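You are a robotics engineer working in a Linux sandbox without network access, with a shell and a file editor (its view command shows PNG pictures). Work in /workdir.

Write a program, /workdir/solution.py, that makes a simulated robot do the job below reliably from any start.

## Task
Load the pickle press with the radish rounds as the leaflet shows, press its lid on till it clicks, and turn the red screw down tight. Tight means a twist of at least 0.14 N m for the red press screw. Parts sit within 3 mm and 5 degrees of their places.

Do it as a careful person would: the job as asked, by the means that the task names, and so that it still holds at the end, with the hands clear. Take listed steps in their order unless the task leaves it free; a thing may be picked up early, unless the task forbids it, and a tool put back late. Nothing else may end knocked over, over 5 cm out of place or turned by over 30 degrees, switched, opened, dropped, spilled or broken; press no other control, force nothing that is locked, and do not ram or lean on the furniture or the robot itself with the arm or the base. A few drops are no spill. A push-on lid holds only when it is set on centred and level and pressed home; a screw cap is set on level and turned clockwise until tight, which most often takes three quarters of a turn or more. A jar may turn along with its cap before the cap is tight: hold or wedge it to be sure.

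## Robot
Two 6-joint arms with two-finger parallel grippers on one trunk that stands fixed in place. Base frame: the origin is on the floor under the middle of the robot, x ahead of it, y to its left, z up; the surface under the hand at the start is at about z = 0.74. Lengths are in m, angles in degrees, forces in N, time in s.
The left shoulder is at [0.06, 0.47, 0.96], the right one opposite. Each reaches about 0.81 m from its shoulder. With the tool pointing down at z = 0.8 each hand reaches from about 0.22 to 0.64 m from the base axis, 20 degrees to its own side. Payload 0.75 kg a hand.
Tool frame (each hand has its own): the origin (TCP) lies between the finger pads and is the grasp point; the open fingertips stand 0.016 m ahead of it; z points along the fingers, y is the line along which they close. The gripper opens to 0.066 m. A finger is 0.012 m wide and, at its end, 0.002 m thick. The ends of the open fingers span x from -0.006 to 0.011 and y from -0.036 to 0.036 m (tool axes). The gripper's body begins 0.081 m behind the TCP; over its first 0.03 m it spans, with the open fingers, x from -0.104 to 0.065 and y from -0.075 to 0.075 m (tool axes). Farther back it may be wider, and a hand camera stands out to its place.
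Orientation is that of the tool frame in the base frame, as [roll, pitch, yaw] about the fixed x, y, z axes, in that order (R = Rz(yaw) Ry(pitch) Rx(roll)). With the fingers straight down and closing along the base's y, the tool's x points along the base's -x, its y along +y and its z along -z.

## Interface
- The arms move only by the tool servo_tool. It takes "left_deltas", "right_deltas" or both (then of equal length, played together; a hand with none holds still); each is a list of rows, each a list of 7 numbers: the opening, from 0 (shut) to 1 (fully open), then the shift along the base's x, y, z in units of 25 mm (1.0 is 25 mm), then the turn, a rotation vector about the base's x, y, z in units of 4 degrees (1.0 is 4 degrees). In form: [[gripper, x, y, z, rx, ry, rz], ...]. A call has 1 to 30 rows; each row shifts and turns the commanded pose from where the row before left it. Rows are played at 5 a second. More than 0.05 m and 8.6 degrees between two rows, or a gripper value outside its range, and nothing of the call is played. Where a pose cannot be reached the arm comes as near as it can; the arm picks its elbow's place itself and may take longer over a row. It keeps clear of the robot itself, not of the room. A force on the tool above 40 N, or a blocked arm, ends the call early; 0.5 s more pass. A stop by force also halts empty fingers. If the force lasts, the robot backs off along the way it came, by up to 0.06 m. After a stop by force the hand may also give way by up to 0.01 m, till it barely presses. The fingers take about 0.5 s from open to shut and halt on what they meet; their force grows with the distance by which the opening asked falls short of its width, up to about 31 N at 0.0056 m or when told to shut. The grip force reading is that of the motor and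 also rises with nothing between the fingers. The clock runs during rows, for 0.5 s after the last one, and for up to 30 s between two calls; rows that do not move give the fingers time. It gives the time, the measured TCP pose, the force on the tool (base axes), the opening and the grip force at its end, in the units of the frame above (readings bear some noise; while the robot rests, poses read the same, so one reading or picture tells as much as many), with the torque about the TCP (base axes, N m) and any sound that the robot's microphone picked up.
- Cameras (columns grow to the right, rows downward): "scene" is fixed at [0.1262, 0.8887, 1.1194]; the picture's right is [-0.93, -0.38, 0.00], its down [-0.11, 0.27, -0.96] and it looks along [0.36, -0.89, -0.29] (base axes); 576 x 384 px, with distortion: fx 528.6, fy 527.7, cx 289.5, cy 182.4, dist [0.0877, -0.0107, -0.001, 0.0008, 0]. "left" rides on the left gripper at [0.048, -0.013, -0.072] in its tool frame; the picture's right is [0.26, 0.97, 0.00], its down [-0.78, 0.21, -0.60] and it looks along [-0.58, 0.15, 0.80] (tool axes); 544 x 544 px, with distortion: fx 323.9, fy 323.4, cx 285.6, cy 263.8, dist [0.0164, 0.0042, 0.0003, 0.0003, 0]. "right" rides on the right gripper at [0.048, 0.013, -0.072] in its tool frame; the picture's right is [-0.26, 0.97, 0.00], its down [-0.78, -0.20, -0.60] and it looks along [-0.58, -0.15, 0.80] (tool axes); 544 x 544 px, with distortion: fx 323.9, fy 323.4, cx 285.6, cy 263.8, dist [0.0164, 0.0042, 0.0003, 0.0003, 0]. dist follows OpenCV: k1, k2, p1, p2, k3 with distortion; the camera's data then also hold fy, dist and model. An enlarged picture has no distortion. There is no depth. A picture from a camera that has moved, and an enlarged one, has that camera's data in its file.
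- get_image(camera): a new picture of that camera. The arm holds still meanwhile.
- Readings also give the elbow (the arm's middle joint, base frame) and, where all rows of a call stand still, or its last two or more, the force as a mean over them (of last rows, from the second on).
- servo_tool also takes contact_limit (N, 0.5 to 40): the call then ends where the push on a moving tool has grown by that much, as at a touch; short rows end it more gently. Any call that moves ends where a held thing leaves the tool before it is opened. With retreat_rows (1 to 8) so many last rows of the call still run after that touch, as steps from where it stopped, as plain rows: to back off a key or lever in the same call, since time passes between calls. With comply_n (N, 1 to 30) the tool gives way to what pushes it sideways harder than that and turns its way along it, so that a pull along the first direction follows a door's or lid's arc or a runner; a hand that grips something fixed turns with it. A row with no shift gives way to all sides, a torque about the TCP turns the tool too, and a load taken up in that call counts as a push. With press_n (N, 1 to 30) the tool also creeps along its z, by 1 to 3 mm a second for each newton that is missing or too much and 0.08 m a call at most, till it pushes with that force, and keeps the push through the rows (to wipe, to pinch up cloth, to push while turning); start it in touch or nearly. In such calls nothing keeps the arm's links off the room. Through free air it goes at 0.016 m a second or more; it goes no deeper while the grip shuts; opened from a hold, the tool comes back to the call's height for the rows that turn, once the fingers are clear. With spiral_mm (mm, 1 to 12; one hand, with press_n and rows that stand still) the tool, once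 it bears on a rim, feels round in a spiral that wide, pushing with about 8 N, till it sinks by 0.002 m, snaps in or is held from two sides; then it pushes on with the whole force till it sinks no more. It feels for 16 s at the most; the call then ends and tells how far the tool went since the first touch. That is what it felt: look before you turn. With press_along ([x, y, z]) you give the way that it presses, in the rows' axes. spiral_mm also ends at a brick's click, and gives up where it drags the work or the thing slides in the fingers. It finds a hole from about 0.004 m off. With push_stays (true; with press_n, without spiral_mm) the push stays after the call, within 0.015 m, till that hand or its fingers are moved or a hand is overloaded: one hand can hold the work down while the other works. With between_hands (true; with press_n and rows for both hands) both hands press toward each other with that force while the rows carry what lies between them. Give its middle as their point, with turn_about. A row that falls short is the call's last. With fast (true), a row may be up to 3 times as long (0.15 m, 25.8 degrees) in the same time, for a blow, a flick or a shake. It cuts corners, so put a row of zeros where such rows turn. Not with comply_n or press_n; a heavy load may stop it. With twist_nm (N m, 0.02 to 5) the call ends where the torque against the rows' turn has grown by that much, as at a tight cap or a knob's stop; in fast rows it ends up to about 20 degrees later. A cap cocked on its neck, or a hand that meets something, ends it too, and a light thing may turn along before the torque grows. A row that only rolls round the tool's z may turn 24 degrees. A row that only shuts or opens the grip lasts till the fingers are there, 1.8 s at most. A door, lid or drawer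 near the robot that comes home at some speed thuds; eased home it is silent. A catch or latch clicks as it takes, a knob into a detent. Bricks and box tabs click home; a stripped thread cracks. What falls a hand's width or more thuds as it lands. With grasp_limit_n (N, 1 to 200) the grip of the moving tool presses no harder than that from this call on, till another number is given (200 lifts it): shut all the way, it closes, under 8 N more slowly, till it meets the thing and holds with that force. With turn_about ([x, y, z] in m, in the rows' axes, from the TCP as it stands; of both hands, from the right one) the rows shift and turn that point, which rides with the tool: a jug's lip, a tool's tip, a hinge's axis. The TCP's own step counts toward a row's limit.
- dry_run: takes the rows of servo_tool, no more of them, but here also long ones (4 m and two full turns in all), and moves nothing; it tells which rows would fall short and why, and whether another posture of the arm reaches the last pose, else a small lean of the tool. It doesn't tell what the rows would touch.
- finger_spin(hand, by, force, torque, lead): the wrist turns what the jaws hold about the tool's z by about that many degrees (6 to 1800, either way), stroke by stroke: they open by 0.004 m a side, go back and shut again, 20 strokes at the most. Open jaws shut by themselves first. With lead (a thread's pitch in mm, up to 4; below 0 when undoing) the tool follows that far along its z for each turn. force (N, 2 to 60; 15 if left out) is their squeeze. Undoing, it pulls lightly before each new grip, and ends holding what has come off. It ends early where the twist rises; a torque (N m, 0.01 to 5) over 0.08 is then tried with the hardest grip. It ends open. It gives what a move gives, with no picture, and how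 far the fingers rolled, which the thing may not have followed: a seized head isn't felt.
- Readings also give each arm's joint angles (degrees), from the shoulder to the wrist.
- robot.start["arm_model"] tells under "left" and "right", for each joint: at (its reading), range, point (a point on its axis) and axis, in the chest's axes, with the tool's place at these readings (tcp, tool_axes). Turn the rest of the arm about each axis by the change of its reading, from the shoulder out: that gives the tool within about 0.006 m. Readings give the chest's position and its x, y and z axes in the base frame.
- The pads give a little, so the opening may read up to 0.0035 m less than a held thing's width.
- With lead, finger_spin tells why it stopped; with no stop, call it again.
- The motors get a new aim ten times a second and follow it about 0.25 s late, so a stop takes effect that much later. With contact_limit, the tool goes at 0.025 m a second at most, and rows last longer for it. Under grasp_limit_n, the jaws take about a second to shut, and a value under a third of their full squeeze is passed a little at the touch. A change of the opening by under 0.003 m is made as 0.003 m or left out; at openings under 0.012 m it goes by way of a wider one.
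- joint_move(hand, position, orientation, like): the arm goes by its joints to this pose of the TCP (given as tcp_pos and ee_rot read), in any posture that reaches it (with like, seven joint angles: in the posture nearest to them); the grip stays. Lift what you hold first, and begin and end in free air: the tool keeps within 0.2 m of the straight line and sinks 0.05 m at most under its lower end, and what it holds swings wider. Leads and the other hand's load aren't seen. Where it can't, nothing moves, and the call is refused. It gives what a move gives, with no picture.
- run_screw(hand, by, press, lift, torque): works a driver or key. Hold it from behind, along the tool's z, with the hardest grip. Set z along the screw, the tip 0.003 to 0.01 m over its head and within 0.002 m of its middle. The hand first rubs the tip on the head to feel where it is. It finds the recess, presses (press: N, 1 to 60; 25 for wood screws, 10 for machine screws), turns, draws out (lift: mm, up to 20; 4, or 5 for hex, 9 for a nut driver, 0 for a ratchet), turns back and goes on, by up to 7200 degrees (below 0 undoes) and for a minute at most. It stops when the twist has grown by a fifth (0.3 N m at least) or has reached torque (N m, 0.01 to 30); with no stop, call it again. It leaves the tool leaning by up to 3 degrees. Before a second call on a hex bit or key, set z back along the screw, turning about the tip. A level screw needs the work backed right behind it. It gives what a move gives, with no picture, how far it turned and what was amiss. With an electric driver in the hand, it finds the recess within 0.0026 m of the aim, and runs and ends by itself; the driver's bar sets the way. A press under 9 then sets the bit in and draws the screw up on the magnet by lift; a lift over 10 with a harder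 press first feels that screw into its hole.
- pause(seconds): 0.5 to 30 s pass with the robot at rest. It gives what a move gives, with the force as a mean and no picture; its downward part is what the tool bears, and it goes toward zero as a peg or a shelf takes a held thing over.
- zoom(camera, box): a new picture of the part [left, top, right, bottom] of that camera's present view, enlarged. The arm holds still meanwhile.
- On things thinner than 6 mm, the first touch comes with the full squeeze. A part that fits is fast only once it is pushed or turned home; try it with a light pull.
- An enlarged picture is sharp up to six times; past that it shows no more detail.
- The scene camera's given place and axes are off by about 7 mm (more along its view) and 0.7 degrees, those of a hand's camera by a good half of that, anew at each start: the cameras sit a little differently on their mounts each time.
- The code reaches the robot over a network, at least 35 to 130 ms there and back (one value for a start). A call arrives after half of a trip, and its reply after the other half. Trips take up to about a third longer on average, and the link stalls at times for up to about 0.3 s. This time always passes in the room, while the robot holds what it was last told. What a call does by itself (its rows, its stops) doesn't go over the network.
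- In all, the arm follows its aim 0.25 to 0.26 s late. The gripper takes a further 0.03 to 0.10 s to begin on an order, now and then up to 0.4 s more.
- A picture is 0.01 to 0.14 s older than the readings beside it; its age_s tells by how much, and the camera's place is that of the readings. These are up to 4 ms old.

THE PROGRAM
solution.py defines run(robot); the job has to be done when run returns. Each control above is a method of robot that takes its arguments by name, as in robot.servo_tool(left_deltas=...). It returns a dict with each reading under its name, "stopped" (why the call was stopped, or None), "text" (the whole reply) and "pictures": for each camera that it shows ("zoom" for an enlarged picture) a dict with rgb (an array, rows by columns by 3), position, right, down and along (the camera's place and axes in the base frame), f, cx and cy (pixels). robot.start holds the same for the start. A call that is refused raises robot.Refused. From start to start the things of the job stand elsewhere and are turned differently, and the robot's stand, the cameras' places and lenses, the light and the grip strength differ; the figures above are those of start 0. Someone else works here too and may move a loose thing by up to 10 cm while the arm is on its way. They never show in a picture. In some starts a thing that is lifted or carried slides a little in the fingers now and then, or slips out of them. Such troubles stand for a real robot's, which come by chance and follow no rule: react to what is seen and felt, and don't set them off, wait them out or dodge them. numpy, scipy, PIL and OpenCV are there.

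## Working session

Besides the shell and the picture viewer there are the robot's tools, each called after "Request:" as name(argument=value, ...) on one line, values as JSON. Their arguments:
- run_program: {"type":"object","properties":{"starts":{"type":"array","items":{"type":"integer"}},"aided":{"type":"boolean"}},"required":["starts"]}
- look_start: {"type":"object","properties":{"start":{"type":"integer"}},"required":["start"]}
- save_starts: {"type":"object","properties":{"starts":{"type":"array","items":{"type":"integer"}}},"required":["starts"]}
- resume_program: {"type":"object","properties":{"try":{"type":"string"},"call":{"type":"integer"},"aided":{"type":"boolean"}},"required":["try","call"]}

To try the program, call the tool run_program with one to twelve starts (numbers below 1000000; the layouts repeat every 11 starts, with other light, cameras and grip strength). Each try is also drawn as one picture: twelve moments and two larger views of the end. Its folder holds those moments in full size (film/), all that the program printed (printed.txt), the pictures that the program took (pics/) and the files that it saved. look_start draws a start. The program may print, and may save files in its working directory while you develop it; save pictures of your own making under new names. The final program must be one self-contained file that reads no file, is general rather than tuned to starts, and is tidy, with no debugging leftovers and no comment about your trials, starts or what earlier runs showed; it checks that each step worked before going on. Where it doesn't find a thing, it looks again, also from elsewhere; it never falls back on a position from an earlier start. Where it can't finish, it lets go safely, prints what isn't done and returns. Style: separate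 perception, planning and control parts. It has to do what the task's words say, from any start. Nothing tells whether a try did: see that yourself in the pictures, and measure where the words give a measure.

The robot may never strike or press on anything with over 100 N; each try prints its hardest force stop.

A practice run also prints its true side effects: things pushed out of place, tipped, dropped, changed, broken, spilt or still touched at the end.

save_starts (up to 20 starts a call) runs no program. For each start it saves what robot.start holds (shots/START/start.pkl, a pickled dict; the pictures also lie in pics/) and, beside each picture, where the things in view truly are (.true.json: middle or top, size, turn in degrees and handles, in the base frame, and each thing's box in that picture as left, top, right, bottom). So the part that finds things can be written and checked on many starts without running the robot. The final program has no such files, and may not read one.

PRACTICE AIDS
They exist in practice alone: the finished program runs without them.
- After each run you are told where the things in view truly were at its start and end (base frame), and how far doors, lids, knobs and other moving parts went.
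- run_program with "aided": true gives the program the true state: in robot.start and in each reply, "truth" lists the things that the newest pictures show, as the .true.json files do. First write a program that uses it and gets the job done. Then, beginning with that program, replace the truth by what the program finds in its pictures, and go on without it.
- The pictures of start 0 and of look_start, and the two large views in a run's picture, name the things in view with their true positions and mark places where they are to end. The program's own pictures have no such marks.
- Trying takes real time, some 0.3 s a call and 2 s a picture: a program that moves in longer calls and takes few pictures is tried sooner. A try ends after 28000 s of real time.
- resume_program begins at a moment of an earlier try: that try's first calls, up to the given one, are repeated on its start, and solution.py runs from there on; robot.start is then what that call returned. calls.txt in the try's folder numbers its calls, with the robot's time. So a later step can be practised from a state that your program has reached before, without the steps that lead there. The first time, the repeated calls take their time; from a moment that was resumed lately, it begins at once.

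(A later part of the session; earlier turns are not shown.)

```bash
cd /workdir && ls && wc -l src/*
```

```text
cases
dev
pics
runs
shots
solution.py
src
start0
tmp
    33 src/0_head.py
   163 src/a_geometry.py
   184 src/b_models.py
   234 src/c_vision.py
    81 src/d_search.py
   127 src/e_world.py
   194 src/ee_eyes.py
   343 src/f_plan.py
   190 src/g_arm.py
   246 src/h_job.py
   353 src/i_steps.py
  2148 total
```

```bash
cd /workdir && cat src/0_head.py src/a_geometry.py src/b_models.py
```

```text
"""Load the pickle press, press its lid on and turn the red screw down tight.

The order is the leaflet's: drain rack, four radish rounds, pressure plate,
lid, screw. The file has four parts:

  models      the shapes of the parts, of the gripper and of the arms
  perception  shapes are fitted to the edges in the hand cameras' pictures; a
              Kalman filter turns the fits into the poses of the parts and
              into the errors of the arms' readings
  planning    grasps, viewpoints and paths that are in reach and in free air
  control     the arms' soft joints, and the steps of the job with their checks

Lengths are in metres and angles in radians; poses are 4 x 4 matrices.
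"""
import collections
import functools
import itertools

import cv2
import numpy as np
from scipy import ndimage
from scipy.spatial import cKDTree
from scipy.spatial.transform import Rotation


class Setback(Exception):
    """A step went wrong in a way that another try may mend."""


class Unfinished(Exception):
    """The job can't go on."""


# ----------------------------------------------------------------------------
# Models, part 1: rigid poses and shapes
# ----------------------------------------------------------------------------
MM = 1e-3
DEG = np.pi / 180
UP = np.array([0.0, 0.0, 1.0])


def unit(v):
    v = np.asarray(v, float)
    return v / np.maximum(np.linalg.norm(v, axis=-1, keepdims=True), 1e-12)


def rot(vector):
    """Rotation matrix of a rotation vector (radians)."""
    return cv2.Rodrigues(np.array(vector, float))[0]


def rotvec(matrix):
    return Rotation.from_matrix(matrix).as_rotvec()


def axis_turn(axis, angle):
    """Rotation about a coordinate axis; an array of angles gives a stack."""
    i, j = (axis + 1) % 3, (axis + 2) % 3
    R = np.zeros(np.shape(angle) + (3, 3))
    R[..., axis, axis] = 1
    R[..., i, i] = R[..., j, j] = np.cos(angle)
    R[..., j, i], R[..., i, j] = np.sin(angle), -np.sin(angle)
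    return R


rx, ry, rz = (functools.partial(axis_turn, axis) for axis in range(3))


def pose(position=(0, 0, 0), rotation=np.eye(3)):
    T = np.zeros(np.broadcast_shapes(np.shape(position)[:-1], rotation.shape[:-2]) + (4, 4))
    T[..., :3, :3], T[..., :3, 3], T[..., 3, 3] = rotation, position, 1
    return T


def inverse(T):
    return pose(-T[:3, :3].T @ T[:3, 3], T[:3, :3].T)


def carry(T, points):
    return np.asarray(points) @ T[:3, :3].T + T[:3, 3]


def nudged(T, step):
    """Pose shifted by step[:3] and turned about its own origin by step[3:]."""
    return pose(T[:3, 3] + step[:3], rot(step[3:6]) @ T[:3, :3])


def raised(T, height):
    return pose(T[..., :3, 3] + height * UP, T[..., :3, :3])


def shifted(T, sideways):
    return pose(T[:3, 3] + [*sideways, 0], T[:3, :3])


def offset(T, start):
    """The step for which nudged(start, step) is T."""
    return np.r_[T[:3, 3] - start[:3, 3], rotvec(T[:3, :3] @ start[:3, :3].T)]


def sigmas(shift, turn):
    """Six standard deviations from millimetres and degrees, each one number or three."""
    return np.r_[np.broadcast_to(shift, 3) * MM, np.broadcast_to(turn, 3) * DEG]


def wrap(angle, period=2 * np.pi):
    return (angle + period / 2) % period - period / 2


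def yaw_of(T):
    return np.arctan2(T[1, 0] - T[0, 1], T[0, 0] + T[1, 1])


def tilt_of(T):
    return np.arccos(np.clip(T[2, 2], -1, 1))


def circle(radius, count=36):
    a = np.arange(count) * 2 * np.pi / count
    return (radius * np.array([np.cos(a), np.sin(a)])).T


def rounded(half_x, half_y, radius):
    """Outline of a rectangle with round corners, anticlockwise."""
    arc = np.linspace(0, np.pi / 2, 5)
    return np.concatenate([
        np.c_[sx * (half_x - radius) + radius * np.cos(arc + k * np.pi / 2),
              sy * (half_y - radius) + radius * np.sin(arc + k * np.pi / 2)]
        for k, (sx, sy) in enumerate([(1, 1), (-1, 1), (-1, -1), (1, -1)])])


def oblong(half_x, half_y):
    return np.array([[1, 1], [-1, 1], [-1, -1], [1, -1]]) * [half_x, half_y]


def ring(outline, z):
    return np.c_[outline, np.full(len(outline), z)]


class Shape:
    """A part as the cameras see it: faces that hide, and points on its edges.

    It is built in millimetres. Each edge point has a tangent, the normals of
    the two faces that meet there, a colour and a kind.
    """
    SOLID, PRINTED = range(2)

    def __init__(self):
        self.triangles = np.zeros((0, 3, 3))
        self.dots = np.zeros((0, 3))
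        self._rows = []

    def _edge(self, a, b, first, second, colour, kind):
        count = int(np.ceil(np.linalg.norm(b - a) / 2.6))
        for s in (np.arange(count) + 0.5) / count:
            self._rows.append(((a + s * (b - a)) * MM, unit(b - a), first, second, colour, kind))

    def loft(self, rings, colour, closed=True, shows=True, faint=None):
        """A solid through equal-sized anticlockwise rings, from the bottom up.

        The ring with the number faint makes no edge in a picture.
        """
        rings = np.array(rings, float)
        after = np.roll(rings, -1, axis=1)
        sides = unit(np.cross(after[1:] - rings[:-1], rings[1:] - after[:-1]))
        normals = [np.tile(-UP, (rings.shape[1], 1)), *sides, np.tile(UP, (rings.shape[1], 1))]
        for level in range(len(rings) if shows else 0):
            for k in range(rings.shape[1]):
                if level != faint:
                    self._edge(rings[level, k], after[level, k], normals[level][k],
                               normals[level + 1][k], colour, self.SOLID)
                if level < len(sides):
                    self._edge(rings[level, k], rings[level + 1, k], sides[level][k],
                               sides[level][k - 1], colour, self.SOLID)
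        faces = [np.stack([rings[:-1], after[:-1], after[1:]], 2).reshape(-1, 3, 3),
                 np.stack([rings[:-1], after[1:], rings[1:]], 2).reshape(-1, 3, 3)]
        for end in (0, -1) if closed else ():
            middle = np.tile(rings[end].mean(0), (rings.shape[1], 1))
            faces.append(np.stack([rings[end], after[end], middle], 1))
        self.triangles = np.concatenate([self.triangles] + [f * MM for f in faces])
        return self

    def prism(self, outline, bottom, top, colour, **options):
        return self.loft([ring(outline, bottom), ring(outline, top)], colour, **options)

    def line(self, outline, z, colour):
        """A closed line on a level face, with that colour on its left."""
        points = ring(outline, z)
        for a, b in zip(points, np.roll(points, -1, axis=0)):
            self._edge(a, b, UP, UP, colour, self.PRINTED)
        return self

    def done(self):
        (self.points, self.tangents, self.first, self.second,
         self.colours, self.kinds) = map(np.array, zip(*self._rows))
        return self
# ----------------------------------------------------------------------------
# Models, part 2: the parts, the gripper and the arms
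# ----------------------------------------------------------------------------
TABLE = 0.74
# The front and the top of the ledge that the arms stand on, with the room that they keep from it.
LEDGE = np.array([0.172, 0.858])
HANDS = ("left", "right")
RADISHES = tuple(f"radish {k}" for k in range(1, 5))

# The press as the leaflet shows it: heights over the tub's foot, and the rounds' places.
RIM, INSIDE = 66 * MM, 54 * MM
LEVELS = {"rack": 3.8 * MM, "radish": 10.5 * MM, "plate": 32 * MM, "lid": 59.3 * MM,
          "screw": 106.5 * MM}
SCREW_HOME, PITCH = 95.8 * MM, 1.8 * MM
QUARTERS = oblong(28 * MM, 28 * MM)
KNOB = pose(7.6 * MM * UP)


def part_shapes():
    """The parts, each with its origin under its middle; the screw's is under its knob."""
    outer, inner = rounded(58.1, 58.1, 8.2), rounded(54.1, 54.1, 5.2)
    tub = (Shape().prism(outer, 2.7, 66, "clear", closed=False)
           .loft([ring(outer, 66), ring(inner, 66)], "clear", closed=False, shows=False)
           .line(inner, 66, "any").done())
    rack = (Shape().prism(rounded(53, 53, 2), 6.2, 7, "white")
            .prism(oblong(48.9, 1.85), 7, 25, "white")
            .prism(oblong(1.85, 48.9), 7, 14.3, "white").done())
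    rack.dots = np.array([[x, y, 7] for x, y in itertools.product(
        (-40, -25, -10, 10, 25, 40), repeat=2)]) * MM
    radish = (Shape().loft([ring(circle(r), z) for r, z in
                            ((19.2, 2), (19.65, 7), (19.65, 18), (19.35, 22))], "green",
                           faint=3)
              .line(circle(17.8), 22, "white").line(circle(14.4), 22, "pink").done())
    plate = (Shape().prism(rounded(52.7, 52.7, 2), 4.2, 5.7, "yellow")
             .prism(circle(13.85), 5.7, 22, "yellow").done())
    lid = (Shape().prism(oblong(58.05, 58.05), 9, 11.9, "teal")
           .prism(oblong(53.6, 53.6), 0, 9, "teal", shows=False)
           .prism(circle(18.95), 11.9, 34, "teal").line(circle(7.35), 34, "any").done())
    turn = np.arange(48) * 2 * np.pi / 48
    star = circle(20.7 + 3 * np.cos(6 * turn) + 0.14 * np.cos(12 * turn), 48)
    screw = (Shape().prism(star, 0, 15.25, "red")
             .loft([ring(circle(r, 24), z) for r, z in ((4.55, -40.5), (7, -36), (7, 0))], "white")
             .done())
    return {"tub": tub, "rack": rack, "plate": plate, "lid": lid, "screw": screw,
            **{name: radish for name in RADISHES}}


SHAPES = part_shapes()


def kind_of(name):
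    return name.split()[0]


def other(hand):
    return HANDS[hand == "left"]


def camera_of(hand):
    return f"{hand} camera"


class Gripper:
    """The gripper's solids in the tool frame, at a given opening."""
    OPEN = 66 * MM
    TIP = np.array([2.5, 0, 16]) * MM
    # The corners of three boxes: the rail, the small camera, and the motor with the big camera.
    BODY = np.array([[[-28, -77, -110], [28, 77, -79]], [[0, -27, -100], [65, 27, -74]],
                     [[-115, -28, -230], [30, 28, -100]]]) * MM

    def __init__(self, width):
        self.half = width / 2
        self.hull = np.concatenate(
            [list(itertools.product(*box.T)) for box in self.BODY]
            + [self.finger(side, h) * MM for side in (1, -1) for h in (0, 18, 36, 54, 74)])

    def finger(self, side, height):
        """A finger's cross-section so many millimetres above its tip, anticlockwise."""
        inner = self.half / MM + 0.09 * height
        outer = self.half / MM + min(1.5 + 0.435 * height, 25)
        corners = np.array([[7.5 + 0.2 * height, outer], [-2.5 - 0.37 * height, outer],
                            [-2.5 - 0.34 * height, inner], [7.5 + 0.29 * height, inner]])
        return ring(corners if side > 0 else corners[::-1] * [1, -1], 16 - height)

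    def fingers(self):
        """The fingers' ends, which the hand's own camera sees."""
        shape = Shape()
        for side in (1, -1):
            shape.loft([self.finger(side, 38), self.finger(side, 0)], "dark", faint=0)
        return shape.done()

    def screens(self, whole):
        """Triangles that hide what lies behind the fingers, or the whole hand."""
        shape = Shape()
        for side in (1, -1):
            rings = [self.finger(side, h) for h in (88, 54, 0)]
            rings[0][[0, 3], 0] += 6
            shape.loft(rings, "dark", shows=False)
        for low, high in self.BODY / MM if whole else ():
            shape.prism(oblong(*(high - low)[:2] / 2) + (high + low)[:2] / 2, low[2], high[2],
                        "dark", shows=False)
        return shape.triangles

    def distance(self, points):
        """About how far points in the tool frame lie outside the gripper."""
        x, y, z = np.ascontiguousarray(np.moveaxis(points, -1, 0), np.float32)
        height, side = np.minimum(16 * MM - z, 74 * MM), np.abs(y) - np.float32(self.half)
        finger = [0.95 * np.maximum(x - 7.5 * MM - 0.27 * height, -2.5 * MM - 0.36 * height - x),
                  0.92 * np.maximum(side - np.minimum(1.5 * MM + 0.435 * height, 25 * MM),
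                                    0.09 * height - side), -height]
        boxes = [[np.maximum(low - v, v - high) for v, low, high in zip((x, y, z), *box)]
                 for box in self.BODY.astype(np.float32)]
        return np.sqrt(np.min([sum(np.maximum(gap, 0) ** 2 for gap in gaps)
                               for gaps in [finger] + boxes], 0))


class Chain:
    """An arm's joints: waist, shoulder, elbow, forearm roll, wrist pitch, wrist roll."""
    UPPER = np.array([0.06, 0.0, 0.3])
    FOREARM = 0.3
    HAND = 0.2
    SHIFT = np.arctan2(UPPER[0], UPPER[2])
    LOWEST = np.array([-120, -95, SHIFT / DEG + 18, -120, 20, -165]) * DEG
    HIGHEST = np.array([120, 66, 160, 120, 118, 165]) * DEG

    def __init__(self, model, chest):
        self.shoulder = np.add(chest, model["point"][1])

    def forward(self, q):
        forearm = rz(q[0]) @ ry(q[1] + q[2])
        tool = forearm @ rz(q[3]) @ ry(q[4]) @ rz(q[5])
        return pose(self.shoulder + rz(q[0]) @ ry(q[1]) @ self.UPPER
                    + self.FOREARM * forearm[:, 2] + self.HAND * tool[:, 2], tool)

    def solve(self, T):
        """The angles that reach a pose (or a stack of poses), or stretch toward it."""
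        x, y, z = np.moveaxis(T[..., :3, 3] - self.HAND * T[..., :3, 2] - self.shoulder, -1, 0)
        upper = np.hypot(self.UPPER[0], self.UPPER[2])
        bend = np.arccos(np.clip((x * x + y * y + z * z - upper ** 2 - self.FOREARM ** 2)
                                 / (2 * upper * self.FOREARM), -1, np.cos(10 * DEG)))
        slant = np.arctan2(np.hypot(x, y), z) - np.arctan2(self.FOREARM * np.sin(bend),
                                                           upper + self.FOREARM * np.cos(bend))
        waist = np.arctan2(y, x)
        W = ry(-slant - bend) @ rz(-waist) @ T[..., :3, :3]
        return np.stack([waist, slant - self.SHIFT, bend + self.SHIFT,
                         np.arctan2(W[..., 1, 2], W[..., 0, 2]),
                         np.arccos(np.clip(W[..., 2, 2], -1, 1)),
                         np.arctan2(W[..., 2, 1], -W[..., 2, 0])], -1)

    def slopes(self, q):
        """The tool's step for a step of each joint."""
        here = self.forward(q)
        return np.stack([offset(self.forward(q + step), here) / 1e-6
                         for step in 1e-6 * np.eye(6)], 1)

    def forearm(self, q):
        """Points from the elbow to the wrist."""
        return self.shoulder + (ry(q[1]) @ self.UPPER + np.linspace(0, self.FOREARM, 5)[:, None]
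                                * ry(q[1] + q[2])[:, 2]) @ rz(q[0]).T

    def torques(self, q):
        """What the weight of the links puts on the joints, per unit of a link's weight."""
        def energy(angles):
            elbow, middle = self.forearm(angles)[[0, 2], 2]
            return elbow / 2 + middle + carry(self.forward(angles), [-0.01, 0, -0.12])[2]

        return (energy(q) - np.array([energy(q + step) for step in 1e-6 * np.eye(6)])) / 1e-6

    def allows(self, q):
        return ((q > self.LOWEST) & (q < self.HIGHEST)).all(-1)

    def bearing(self, point):
        """The direction in which the arm reaches out to that point."""
        return np.arctan2(*(point - self.shoulder)[1::-1])


def stated_pose(reply, hand):
    turned = Rotation.from_euler("xyz", reply[f"{hand}_ee_rot"], degrees=True)
    return pose(reply[f"{hand}_tcp_pos"], turned.as_matrix())


def tool_pose(position, bearing, tilt=0.0, roll=0.0):
    """Fingers down, then tilted outward along the bearing; the camera rides on the near side."""
    return pose(position, rz(bearing) @ ry(np.pi - tilt) @ rz(roll))
```

```bash
cd /workdir && cat src/c_vision.py src/d_search.py src/e_world.py
```

```text
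# ----------------------------------------------------------------------------
# Perception, part 1: fitting a shape to a picture
# ----------------------------------------------------------------------------
# For each colour, the mix of red, green and blue that rises on entering it.
CONTRAST = {"teal": (-1.0, 0.5, 0.5), "yellow": (-0.5, 1.4, -0.9), "white": (-0.2, 0.1, 0.8),
            "clear": (-1.3, 0.0, 1.3), "green": (-0.9, 1.6, -0.7), "pink": (0.5, -1.0, 0.3),
            "red": (0.9, -1.1, 0.0), "dark": (-0.4, -0.4, -0.3), "any": (0.6, 0.6, 0.6)}


class Picture:
    """A picture and its lens. Points are given in the camera's own frame."""

    def __init__(self, data):
        self.rgb = np.asarray(data["rgb"])
        self.smooth = cv2.GaussianBlur(self.rgb.astype(np.float32), (0, 0), 0.9)
        self.size = np.array(self.rgb.shape[1::-1])
        self.focal = np.array([data["f"], data.get("fy", data["f"])], float)
        self.centre = np.array([data["cx"], data["cy"]], float) - 0.5
        self.dist = np.array(data.get("dist", np.zeros(5)), float)
        axes = np.array([data["right"], data["down"], data["along"]], float).T
        self.stated = pose(data["position"], Rotation.from_matrix(axes).as_matrix())
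        self.open = np.pad(np.ones(self.size[::-1] - 12, np.uint8), 6)

    def cover(self, triangles):
        """Mark the pixels behind these triangles, and a rim round them, as not open."""
        for corners in self.project(triangles[(triangles[..., 2] > 0.004).all(1)]):
            corners = np.rint(corners).astype(np.int32)
            cv2.fillConvexPoly(self.open, corners, 0)
            cv2.polylines(self.open, [corners], True, 0, 14)

    def project(self, points):
        flat = np.clip(points[..., :2] / np.maximum(points[..., 2:], 1e-3), -2, 2)
        x, y = flat[..., 0], flat[..., 1]
        k1, k2, p1, p2, k3 = self.dist
        r2 = x * x + y * y
        gain = 1 + r2 * (k1 + r2 * (k2 + r2 * k3))
        bent = np.stack([x * gain + 2 * p1 * x * y + p2 * (r2 + 2 * x * x),
                         y * gain + 2 * p2 * x * y + p1 * (r2 + 2 * y * y)], -1)
        return bent * self.focal + self.centre

    def rays(self, pixels):
        matrix = np.eye(3)
        matrix[[0, 1], [0, 1]], matrix[:2, 2] = self.focal, self.centre
        flat = cv2.undistortPoints(np.array(pixels, float).reshape(-1, 1, 2), matrix, self.dist)
        return np.c_[flat[:, 0], np.ones(len(flat))]

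    def shows(self, points, margin=4):
        pixels = self.project(points)
        return ((points[..., 2] > 0.02) & (pixels > margin).all(-1)
                & (pixels < self.size - 1 - margin).all(-1))

    def colour_at(self, pixels):
        grid = pixels.astype(np.float32).reshape(len(pixels), -1, 2)
        values = cv2.remap(self.smooth, grid, None, cv2.INTER_LINEAR,
                           borderMode=cv2.BORDER_REPLICATE)
        return values.reshape(*pixels.shape[:-1], 3)


def behind(points, triangles, slack=0.4 * MM):
    """Which of the points lie behind a triangle, seen from the origin."""
    if not len(triangles) or not len(points):
        return np.zeros(len(points), bool)
    a, b, c = triangles.transpose(1, 0, 2)
    planes = np.stack([np.cross(b, c), np.cross(c, a), np.cross(a, b)])
    volume = np.einsum("ij,ij->i", a, planes[0])
    solid = np.abs(volume) > 1e-14
    planes = (planes[:, solid] / volume[solid, None]).astype(np.float32)
    nearer = points * (1 - slack / np.linalg.norm(points, axis=1, keepdims=True))
    weights = planes @ nearer.T.astype(np.float32)
    return ((weights.min(0) >= 0) & (weights.sum(0) > 1)).any(0)


class Outline:
    """The edge points of a shape that a picture should show, if it lies at T."""

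    def __init__(self, picture, shape, T, screens):
        self.picture, self.shape, self.T = picture, shape, T
        points = carry(T, shape.points)
        eye = unit(inverse(T)[:3, 3] - shape.points)
        facing = np.c_[(shape.first * eye).sum(1), (shape.second * eye).sum(1)]
        contour = facing.prod(1) < 0
        printed = (shape.kinds == Shape.PRINTED) & (facing[:, 0] > 0.2)
        crease = (facing.min(1) > 0.1) & ((shape.first * shape.second).sum(1) < 0.6)
        index = np.flatnonzero((contour | printed | crease) & picture.shows(points))
        cells = np.round(picture.project(points[index]) / 5).astype(int) @ [1, 1000]
        index = index[np.unique(cells * 2 + contour[index], return_index=True)[1]]

        own = carry(T, shape.triangles)
        index = index[~behind(points[index], own)]
        outward = (shape.first + shape.second)[index]
        outward[printed[index]] = np.cross(shape.tangents[index], UP)[printed[index]]
        across = unit(np.cross(points[index], shape.tangents[index] @ T[:3, :3].T))
        across *= np.sign((across * (outward @ T[:3, :3].T)).sum(1))[:, None]
        pixel = points[index, 2:] / picture.focal[0]
        keep = ~(behind(points[index] + 3 * pixel * across, screens)
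                 | behind(points[index] - 3 * pixel * across, screens))
        index, across, pixel = index[keep], across[keep], pixel[keep]

        self.index, self.points = index, points[index]
        on_itself = behind(3 * (self.points + 1.5 * pixel * across), own)
        self.signed = ((contour[index] & ~on_itself) | printed[index]) & (
            shape.colours[index] != "any")
        self.pixels = picture.project(self.points)
        along = unit(picture.project(self.points + MM * shape.tangents[index] @ T[:3, :3].T)
                     - self.pixels)
        self.normals = along[:, ::-1] * [1, -1]
        self.normals *= np.sign(((picture.project(self.points + pixel * across) - self.pixels)
                                 * self.normals).sum(1))[:, None]
        self.slopes = np.einsum("ni,nij->nj", self.normals, self._slopes(self.points))

        dots = carry(T, shape.dots)
        index = np.flatnonzero(picture.shows(dots, 10))
        for corner in oblong(2.2 * MM, 2.2 * MM):
            index = index[~behind(carry(T, shape.dots[index] + [*corner, 0]),
                                  np.concatenate([own, screens]))]
        self.dot_index, self.dots = index, dots[index]

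    def _slopes(self, points):
        """Pixel motion of the points for a step of the shape's pose."""
        arms = points - self.T[:3, 3]
        motions = [np.tile(axis, (len(points), 1)) for axis in np.eye(3)]
        motions += [np.cross(axis, arms) for axis in np.eye(3)]
        here = self.picture.project(points)
        return np.stack([(self.picture.project(points + 1e-5 * m) - here) / 1e-5
                         for m in motions], -1)

    def edges(self, reach):
        """Strength and exact offset of the picture's edges along each normal."""
        steps = np.arange(-reach - 2, reach + 3)
        line = self.pixels[:, None] + steps[:, None] * self.normals[:, None]
        along = self.normals[:, None, ::-1] * [1, -1]
        profile = sum(self.picture.colour_at(line + k * along) for k in (-1.5, 0, 1.5)) / 3
        change = (profile[:, :-2] - profile[:, 2:]) / 2
        mix = np.array([CONTRAST[c] for c in self.shape.colours[self.index]])
        rise = np.where(self.signed[:, None], np.einsum("nsc,nc->ns", change, mix),
                        np.linalg.norm(change, axis=2))
        left, middle, right = rise[:, :-2], rise[:, 1:-1], rise[:, 2:]
        peak = (middle >= left) & (middle > right) & (middle > 2.0)
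        exact = steps[2:-2] + 0.5 * (right - left) / np.maximum(2 * middle - left - right, 1e-6)
        half = np.where(self.signed, 8.0, 5.0)[:, None]
        return peak * middle ** 2 / (middle ** 2 + half ** 2), np.where(peak, exact, 1e3)

    def dot_offsets(self):
        """Offsets to the dark dots nearest their places, with slopes, as rows."""
        if not len(self.dots):
            return np.zeros(0), np.zeros((0, 6)), self.dot_index
        grid = np.stack(np.meshgrid(*[np.linspace(-7, 7, 43) * MM] * 2), -1).reshape(-1, 2)
        spots = self.dots[:, None] + grid @ self.T[:3, :2].T
        pixels = self.picture.project(spots)
        shade = self.picture.colour_at(pixels).sum(-1).reshape(-1, 43, 43)
        dip = (ndimage.gaussian_filter(shade, (0, 6, 6), mode="nearest")
               - ndimage.gaussian_filter(shade, (0, 3, 3), mode="nearest")).reshape(len(shade), -1)
        best = np.where(np.abs(grid).max(1) < 4.5 * MM, dip, -1).argmax(1)
        spread = np.linalg.norm(grid - grid[best, None], axis=2)
        shade = shade.reshape(dip.shape)
        rim = np.where((spread > 2.2 * MM) & (spread < 2.8 * MM), shade, np.inf).min(1)
        depth = np.clip(rim[:, None] - shade, 0, None) * (spread < 2.2 * MM)
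        good = (depth.max(1) > 12) & (np.abs(grid[best]).max(1) < 4.2 * MM)
        found = (pixels * depth[..., None]).sum(1)[good] / depth.sum(1)[good, None]
        return ((found - self.picture.project(self.dots[good])).ravel(),
                self._slopes(self.dots[good]).reshape(-1, 6), self.dot_index[good])


def search(outline, covariance, rng):
    """The step, among those that the covariance allows, that meets most edges."""
    spread = np.sqrt(np.einsum("ni,ij,nj->n", outline.slopes, covariance, outline.slopes))
    reach = int(np.clip(3 * np.percentile(spread, 90), 5, 90))
    strength = outline.edges(reach)[0] * np.where(outline.signed, 1, 0.3)[:, None]
    root = np.linalg.cholesky(covariance)
    slopes = outline.slopes @ root
    draws = 1.3 * rng.standard_normal((2500, 6))
    draws[0] = 0
    width = max(reach / 14, 1.2)
    for _ in range(5):
        span = np.arange(-int(3 * width), int(3 * width) + 1)
        gain = np.exp(ndimage.grey_dilation(np.log(strength + 1e-4), mode="nearest",
                                            structure=-(span[None] / width) ** 2 / 2))
        gain[:, [0, -1]] = 0
        where = np.clip(np.rint(draws @ slopes.T).astype(int) + reach, 0, 2 * reach)
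        score = gain[np.arange(len(gain)), where].mean(1) - 0.004 * (draws ** 2).sum(1)
        elite = draws[np.argsort(-score)[:25]]
        scatter = np.linalg.inv(4 * np.eye(6) + slopes.T @ slopes / len(slopes) / width ** 2)
        draws = np.concatenate([elite, np.repeat(elite, 25, 0) + rng.standard_normal((625, 6))
                                @ np.linalg.cholesky(scatter).T * 0.6])
        width = max(0.65 * width, 1.0)
    return root @ elite[0]


class Fit:
    """A shape's pose in a camera's frame, as fitted to the picture's edges.

    information and pull are the normal equations of the picture alone at T;
    share is the part of the expected outline that was really found.
    """

    def __init__(self, picture, shape, guess, covariance, screens):
        self.T, self.share, self.count, self.score = guess, 0.0, 0, -np.inf
        outline = Outline(picture, shape, guess, screens)
        self.expected = int(outline.signed.sum()) + 2 * len(outline.dots)
        if self.expected < 8 or len(outline.index) < 4:
            return
        covariance = covariance + np.diag([1e-8] * 3 + [1e-6] * 3)
        self.T = nudged(guess, search(outline, covariance, np.random.default_rng(0)))
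        prior = np.linalg.inv(covariance)
        for widths in ((3.0, 2.2, 1.6), (1.6, 1.2, 1.0), (1.0, 0.9, 0.8)):
            outline = Outline(picture, shape, self.T, screens)
            if len(outline.index) < 4:
                return
            strength, offsets = outline.edges(7)
            dots, dot_slopes, self.dot_index = outline.dot_offsets()
            slopes = np.concatenate([outline.slopes, dot_slopes])
            trust = np.r_[np.where(outline.signed, 1.0, 0.25), np.full(len(dots), 4.0)]
            rows, step = np.arange(len(offsets)), np.zeros(6)
            for width in widths:
                moved = slopes @ step
                match = strength * np.exp(-((offsets - moved[rows, None]) / width) ** 2 / 2)
                best = match.argmax(1)
                measured = np.r_[offsets[rows, best], dots]
                match = np.r_[match[rows, best],
                              1 / (1 + ((dots - moved[len(rows):]) / (2 * width)) ** 4)]
                weighted = slopes.T * (trust * match / 0.6 ** 2)
                information, pull = weighted @ slopes, weighted @ measured
                step = np.linalg.solve(information + prior, pull - prior @ offset(self.T, guess))
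            self.T = nudged(self.T, step)
        self.information, self.pull = information, pull - information @ step
        self.outline, self.match, self.measured = outline, match, measured
        sure = np.r_[outline.signed, np.ones(len(dots), bool)]
        self.expected = int(outline.signed.sum()) + 2 * len(outline.dots)
        self.count = int((match[sure] > 0.25).sum())
        self.share = self.count / max(self.expected, 1)
        if len(outline.dots) >= 5:
            self.share = (match[len(rows):] > 0.25).sum() / (2 * len(outline.dots))
        self.score = (match > 0.25).sum() - 0.6 * len(match)
        self.surprise = offset(self.T, guess) @ prior @ offset(self.T, guess)
# ----------------------------------------------------------------------------
# Perception, part 2: where in a picture a part may be
# ----------------------------------------------------------------------------
CELL = 2 * MM
CELLS = np.stack(np.meshgrid(np.arange(0.12, 0.76, CELL), np.arange(-0.46, 0.46, CELL)), -1)

# The outlines by which a part is spotted: colour, height and polygon, in millimetres.
MARKS = {"lid": [("teal", 12, oblong(58, 58))],
         "plate": [("yellow", 5, oblong(52.7, 52.7))],
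         "rack": [("white", 7, oblong(53, 53))],
         "tub": [("clear", 66, rounded(58, 58, 8)), ("clear", 3, rounded(58, 58, 8))],
         "radish": [("pink", 25, circle(14.4)), ("green", 23, circle(19.6))],
         "upset radish": [("green", 22, circle(17))],
         "screw": [("red", 22, circle(19))]}
BLOBS = ("upset radish", "screw")
# Other things resemble the parts in outline: so much of this mix must be in a part's colour.
PURITY = {"lid": ("teal", (-1.0, 0.5, 0.5), 0.09), "plate": ("yellow", (1.0, 0.0, -1.0), 0.04),
          "screw": ("red", (0.9, -1.1, 0.0), 0.2)}


def top_view(picture, camera, height):
    """The picture as it falls on a level plane over the table, and the cells that it shows."""
    points = carry(inverse(camera), np.dstack([CELLS, np.full(CELLS.shape[:2], TABLE + height)]))
    pixels = picture.project(points).astype(np.float32)
    shown = cv2.remap(picture.open, pixels, None, cv2.INTER_NEAREST) > 0
    return picture.colour_at(pixels), shown & (points[..., 2] > 0.02)


def stencil(outline, yaw):
    """Two kernels that hold the inward normals along a turned outline."""
    half = int(np.linalg.norm(outline, axis=1).max() * MM / CELL) + 4
    area = np.zeros((2 * half + 1,) * 2, np.uint8)
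    corners = (outline * MM / CELL) @ rz(yaw)[:2, :2].T + half
    cv2.fillPoly(area, [np.rint(corners * 16).astype(np.int32)], 255, cv2.LINE_AA, 4)
    normals = np.array(np.gradient(area.astype(np.float32)))
    return normals / np.linalg.norm(normals, axis=0).sum()


def spots(picture, camera, kind, level):
    """The likeliest places and turns of such a part at that level, the best first."""
    yaws = [0.0] if kind in ("radish", *BLOBS) else np.arange(-45, 45, 6) * DEG
    blur, faint = (3.0, 8.0) if kind in BLOBS else (1.3, 4.0)
    scores = np.zeros((len(yaws), *CELLS.shape[:2]), np.float32)
    for colour, height, outline in MARKS[kind]:
        view, shown = top_view(picture, camera, level + height * MM)
        tint = cv2.GaussianBlur(view @ np.float32(CONTRAST[colour]), (0, 0), blur)
        slope = np.array(np.gradient(tint))
        slope *= shown / np.hypot(np.linalg.norm(slope, axis=0), faint)
        for score, yaw in zip(scores, yaws):
            for field, kernel in zip(slope, stencil(outline, yaw)):
                score += cv2.filter2D(field, -1, kernel, borderType=cv2.BORDER_CONSTANT)
    best = scores.max(0) / len(MARKS[kind])
    rows, columns = np.nonzero((best == ndimage.maximum_filter(best, 15)) & (best > 0.22))
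    order = np.argsort(-best[rows, columns])[:6]
    return [(CELLS[r, c], yaws[scores[:, r, c].argmax()], best[r, c])
            for r, c in zip(rows[order], columns[order])]


def resting_poses(kind, place, yaw, level=0.0):
    """The ways in which a part may lie there, each with its standard deviations."""
    def at(height, rotation):
        return pose([*place, TABLE + level + height * MM], rotation)

    if kind == "screw":
        level_and_tipped = [rz(turn * DEG) @ rx(slant * DEG)
                            for slant in (90, 69) for turn in range(0, 360, 30)]
        knobs = [at(22, R) for R in level_and_tipped] + [
            at(7.6, rz(turn * DEG) @ rx(np.pi)) for turn in (0, 20, 40)]
        return [(T @ inverse(KNOB), sigmas((6, 6, 4), (4, 4, 12))) for T in knobs]
    if kind == "upset radish":
        middles = [at(19.6, rz(turn * DEG) @ rx(np.pi / 2)) for turn in range(0, 360, 30)]
        middles += [at(11, rot([*axis, 0]) @ rx(np.pi)) for axis in [(0, 0), *circle(20 * DEG, 4)]]
        return [(T @ pose(-11 * MM * UP), sigmas((6, 6, 4), (6, 6, 12))) for T in middles]
    if kind == "radish":
        tilts = [np.eye(3)] + [rot([*axis, 0]) for axis in circle(20 * DEG, 6)]
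        return [(at(25, tilt) @ pose([0, 0, -22 * MM]), sigmas((4, 4, 4), (6, 6, 0.1)))
                for tilt in tilts]
    sigma = sigmas(7, 6) if level else sigmas((4, 4, 0.15), (0.08, 0.08, 4))
    tilts = [(0, 0), *circle(20 * DEG, 8), *circle(40 * DEG, 4)] if level else [(0, 0)]
    return [(at(0, rz(yaw + turn) @ rot([*tilt, 0])), sigma) for tilt in tilts
            for turn in ((0, np.pi / 2) if kind == "rack" else (0,))]
# ----------------------------------------------------------------------------
# Perception, part 3: the estimate of where everything is
# ----------------------------------------------------------------------------
class World:
    """A Kalman filter over the parts' poses, the cameras' mounts and the joints' errors.

    Each frame is kept relative to its parent: the room (None), a hand or the
    tub. A hand's frame follows from its joints' readings, their lasting offsets
    and their play, which is new after each move.
    """
    PLAY = np.array([0.07, 0.08, 0.10, 0.12, 0.12, 0.20]) * DEG

    def __init__(self, chains):
        self.chains = chains
        self.value, self.slot, self.parent, self.angles, self.width = {}, {}, {}, {}, {}
        self.covariance = np.zeros((0, 0))
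        for hand in HANDS:
            self.angles[hand] = np.zeros(6)
            self.set((hand, "offset"), np.zeros(6), np.full(6, 2.2 * DEG))
            self.set((hand, "play"), np.zeros(6), self.PLAY)

    def set(self, key, value, sigma, parent=None):
        """Start a frame afresh, unrelated to all else."""
        if key not in self.slot:
            self.slot[key] = len(self.covariance) + np.arange(6)
            self.covariance = np.pad(self.covariance, (0, 6))
        slot = self.slot[key]
        self.covariance[slot], self.covariance[:, slot] = 0, 0
        self.covariance[slot, slot] = np.square(sigma)
        self.value[key], self.parent[key] = value, parent

    def forget(self, name):
        for child in [key for key, parent in self.parent.items() if parent == name]:
            self.forget(child)
        del self.value[name], self.parent[name]

    def parts(self):
        return [name for name in SHAPES if name in self.value]

    def lidded(self):
        return self.parent.get("lid") == "tub"

    def uncovered(self):
        """The parts that are worth looking at: not the tub and its load once the lid is on."""
        return [name for name in self.parts() if name in ("lid", "screw") or not self.lidded()]

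    def upset(self, name):
        return tilt_of(self.frame(name)) > 50 * DEG

    def held(self, hand):
        return next((name for name in self.parts() if self.parent[name] == hand), None)

    def error(self, hand):
        """What must be added to a hand's joint readings."""
        return self.value[hand, "offset"] + self.value[hand, "play"]

    def frame(self, name, seen_from=None):
        if seen_from is not None:
            return inverse(self.frame(seen_from)) @ self.frame(name)
        if name in HANDS:
            return self.chains[name].forward(self.angles[name] + self.error(name))
        parent = self.parent[name]
        return self.value[name] if parent is None else self.frame(parent) @ self.value[name]

    def _keys(self, name):
        if name is None:
            return []
        if name in HANDS:
            return [(name, "offset"), (name, "play")]
        return [name] + self._keys(self.parent[name])

    def _stepped(self, key, step):
        value = self.value[key]
        return value + step if value.ndim == 1 else nudged(value, step)

    def _slopes(self, name, seen_from):
        """How the relative pose changes with the state."""
        here = self.frame(name, seen_from)
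        slopes = np.zeros((6, len(self.covariance)))
        for key in set(self._keys(name)) ^ set(self._keys(seen_from)):
            value = self.value[key]
            for column, step in zip(self.slot[key], 1e-6 * np.eye(6)):
                self.value[key] = self._stepped(key, step)
                slopes[:, column] = offset(self.frame(name, seen_from), here) / 1e-6
                self.value[key] = value
        return slopes

    def spread(self, name, seen_from=None):
        """Covariance of the relative pose."""
        slopes = self._slopes(name, seen_from)
        return slopes @ self.covariance @ slopes.T

    def moved(self, hand, angles):
        """Take new joint readings: the farther a joint went, the less its old play counts."""
        kept = np.exp(-np.maximum(np.abs(angles - self.angles[hand]) - 0.03 * DEG, 0) / (3 * DEG))
        slot = self.slot[hand, "play"]
        self.covariance[slot] *= kept[:, None]
        self.covariance[:, slot] *= kept
        self.covariance[slot, slot] += (1 - kept ** 2) * self.PLAY ** 2
        self.value[hand, "play"] = kept * self.value[hand, "play"]
        self.angles[hand] = angles

    def loosen(self, name, sigma, axes=np.eye(3)):
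        """The part may have shifted on its parent by so much along the given axes."""
        root = np.kron(np.eye(2), axes) * sigma
        self.covariance[np.ix_(self.slot[name], self.slot[name])] += root @ root.T

    def attach(self, name, parent):
        """From now on the part moves with that parent."""
        slot, slopes = self.slot[name], self._slopes(name, parent)
        self.value[name], self.parent[name] = self.frame(name, parent), parent
        self.covariance[slot] = slopes @ self.covariance
        self.covariance[:, slot] = self.covariance @ slopes.T

    def measure(self, name, seen_from, T, information, pull=np.zeros(6)):
        """Take in normal equations for the relative pose, set up at T."""
        start, step = dict(self.value), np.zeros(len(self.covariance))
        for _ in range(2):
            slopes = self._slopes(name, seen_from)
            miss = offset(self.frame(name, seen_from), T) - slopes @ step
            cross = self.covariance @ slopes.T
            gain = cross @ np.linalg.inv(np.eye(6) + information @ slopes @ cross)
            step = gain @ (pull - information @ miss)
            self.value = dict(start)
            self.value = {key: self._stepped(key, step[self.slot[key]]) for key in start}
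        self.covariance -= gain @ information @ cross.T
        self.covariance = (self.covariance + self.covariance.T) / 2
```

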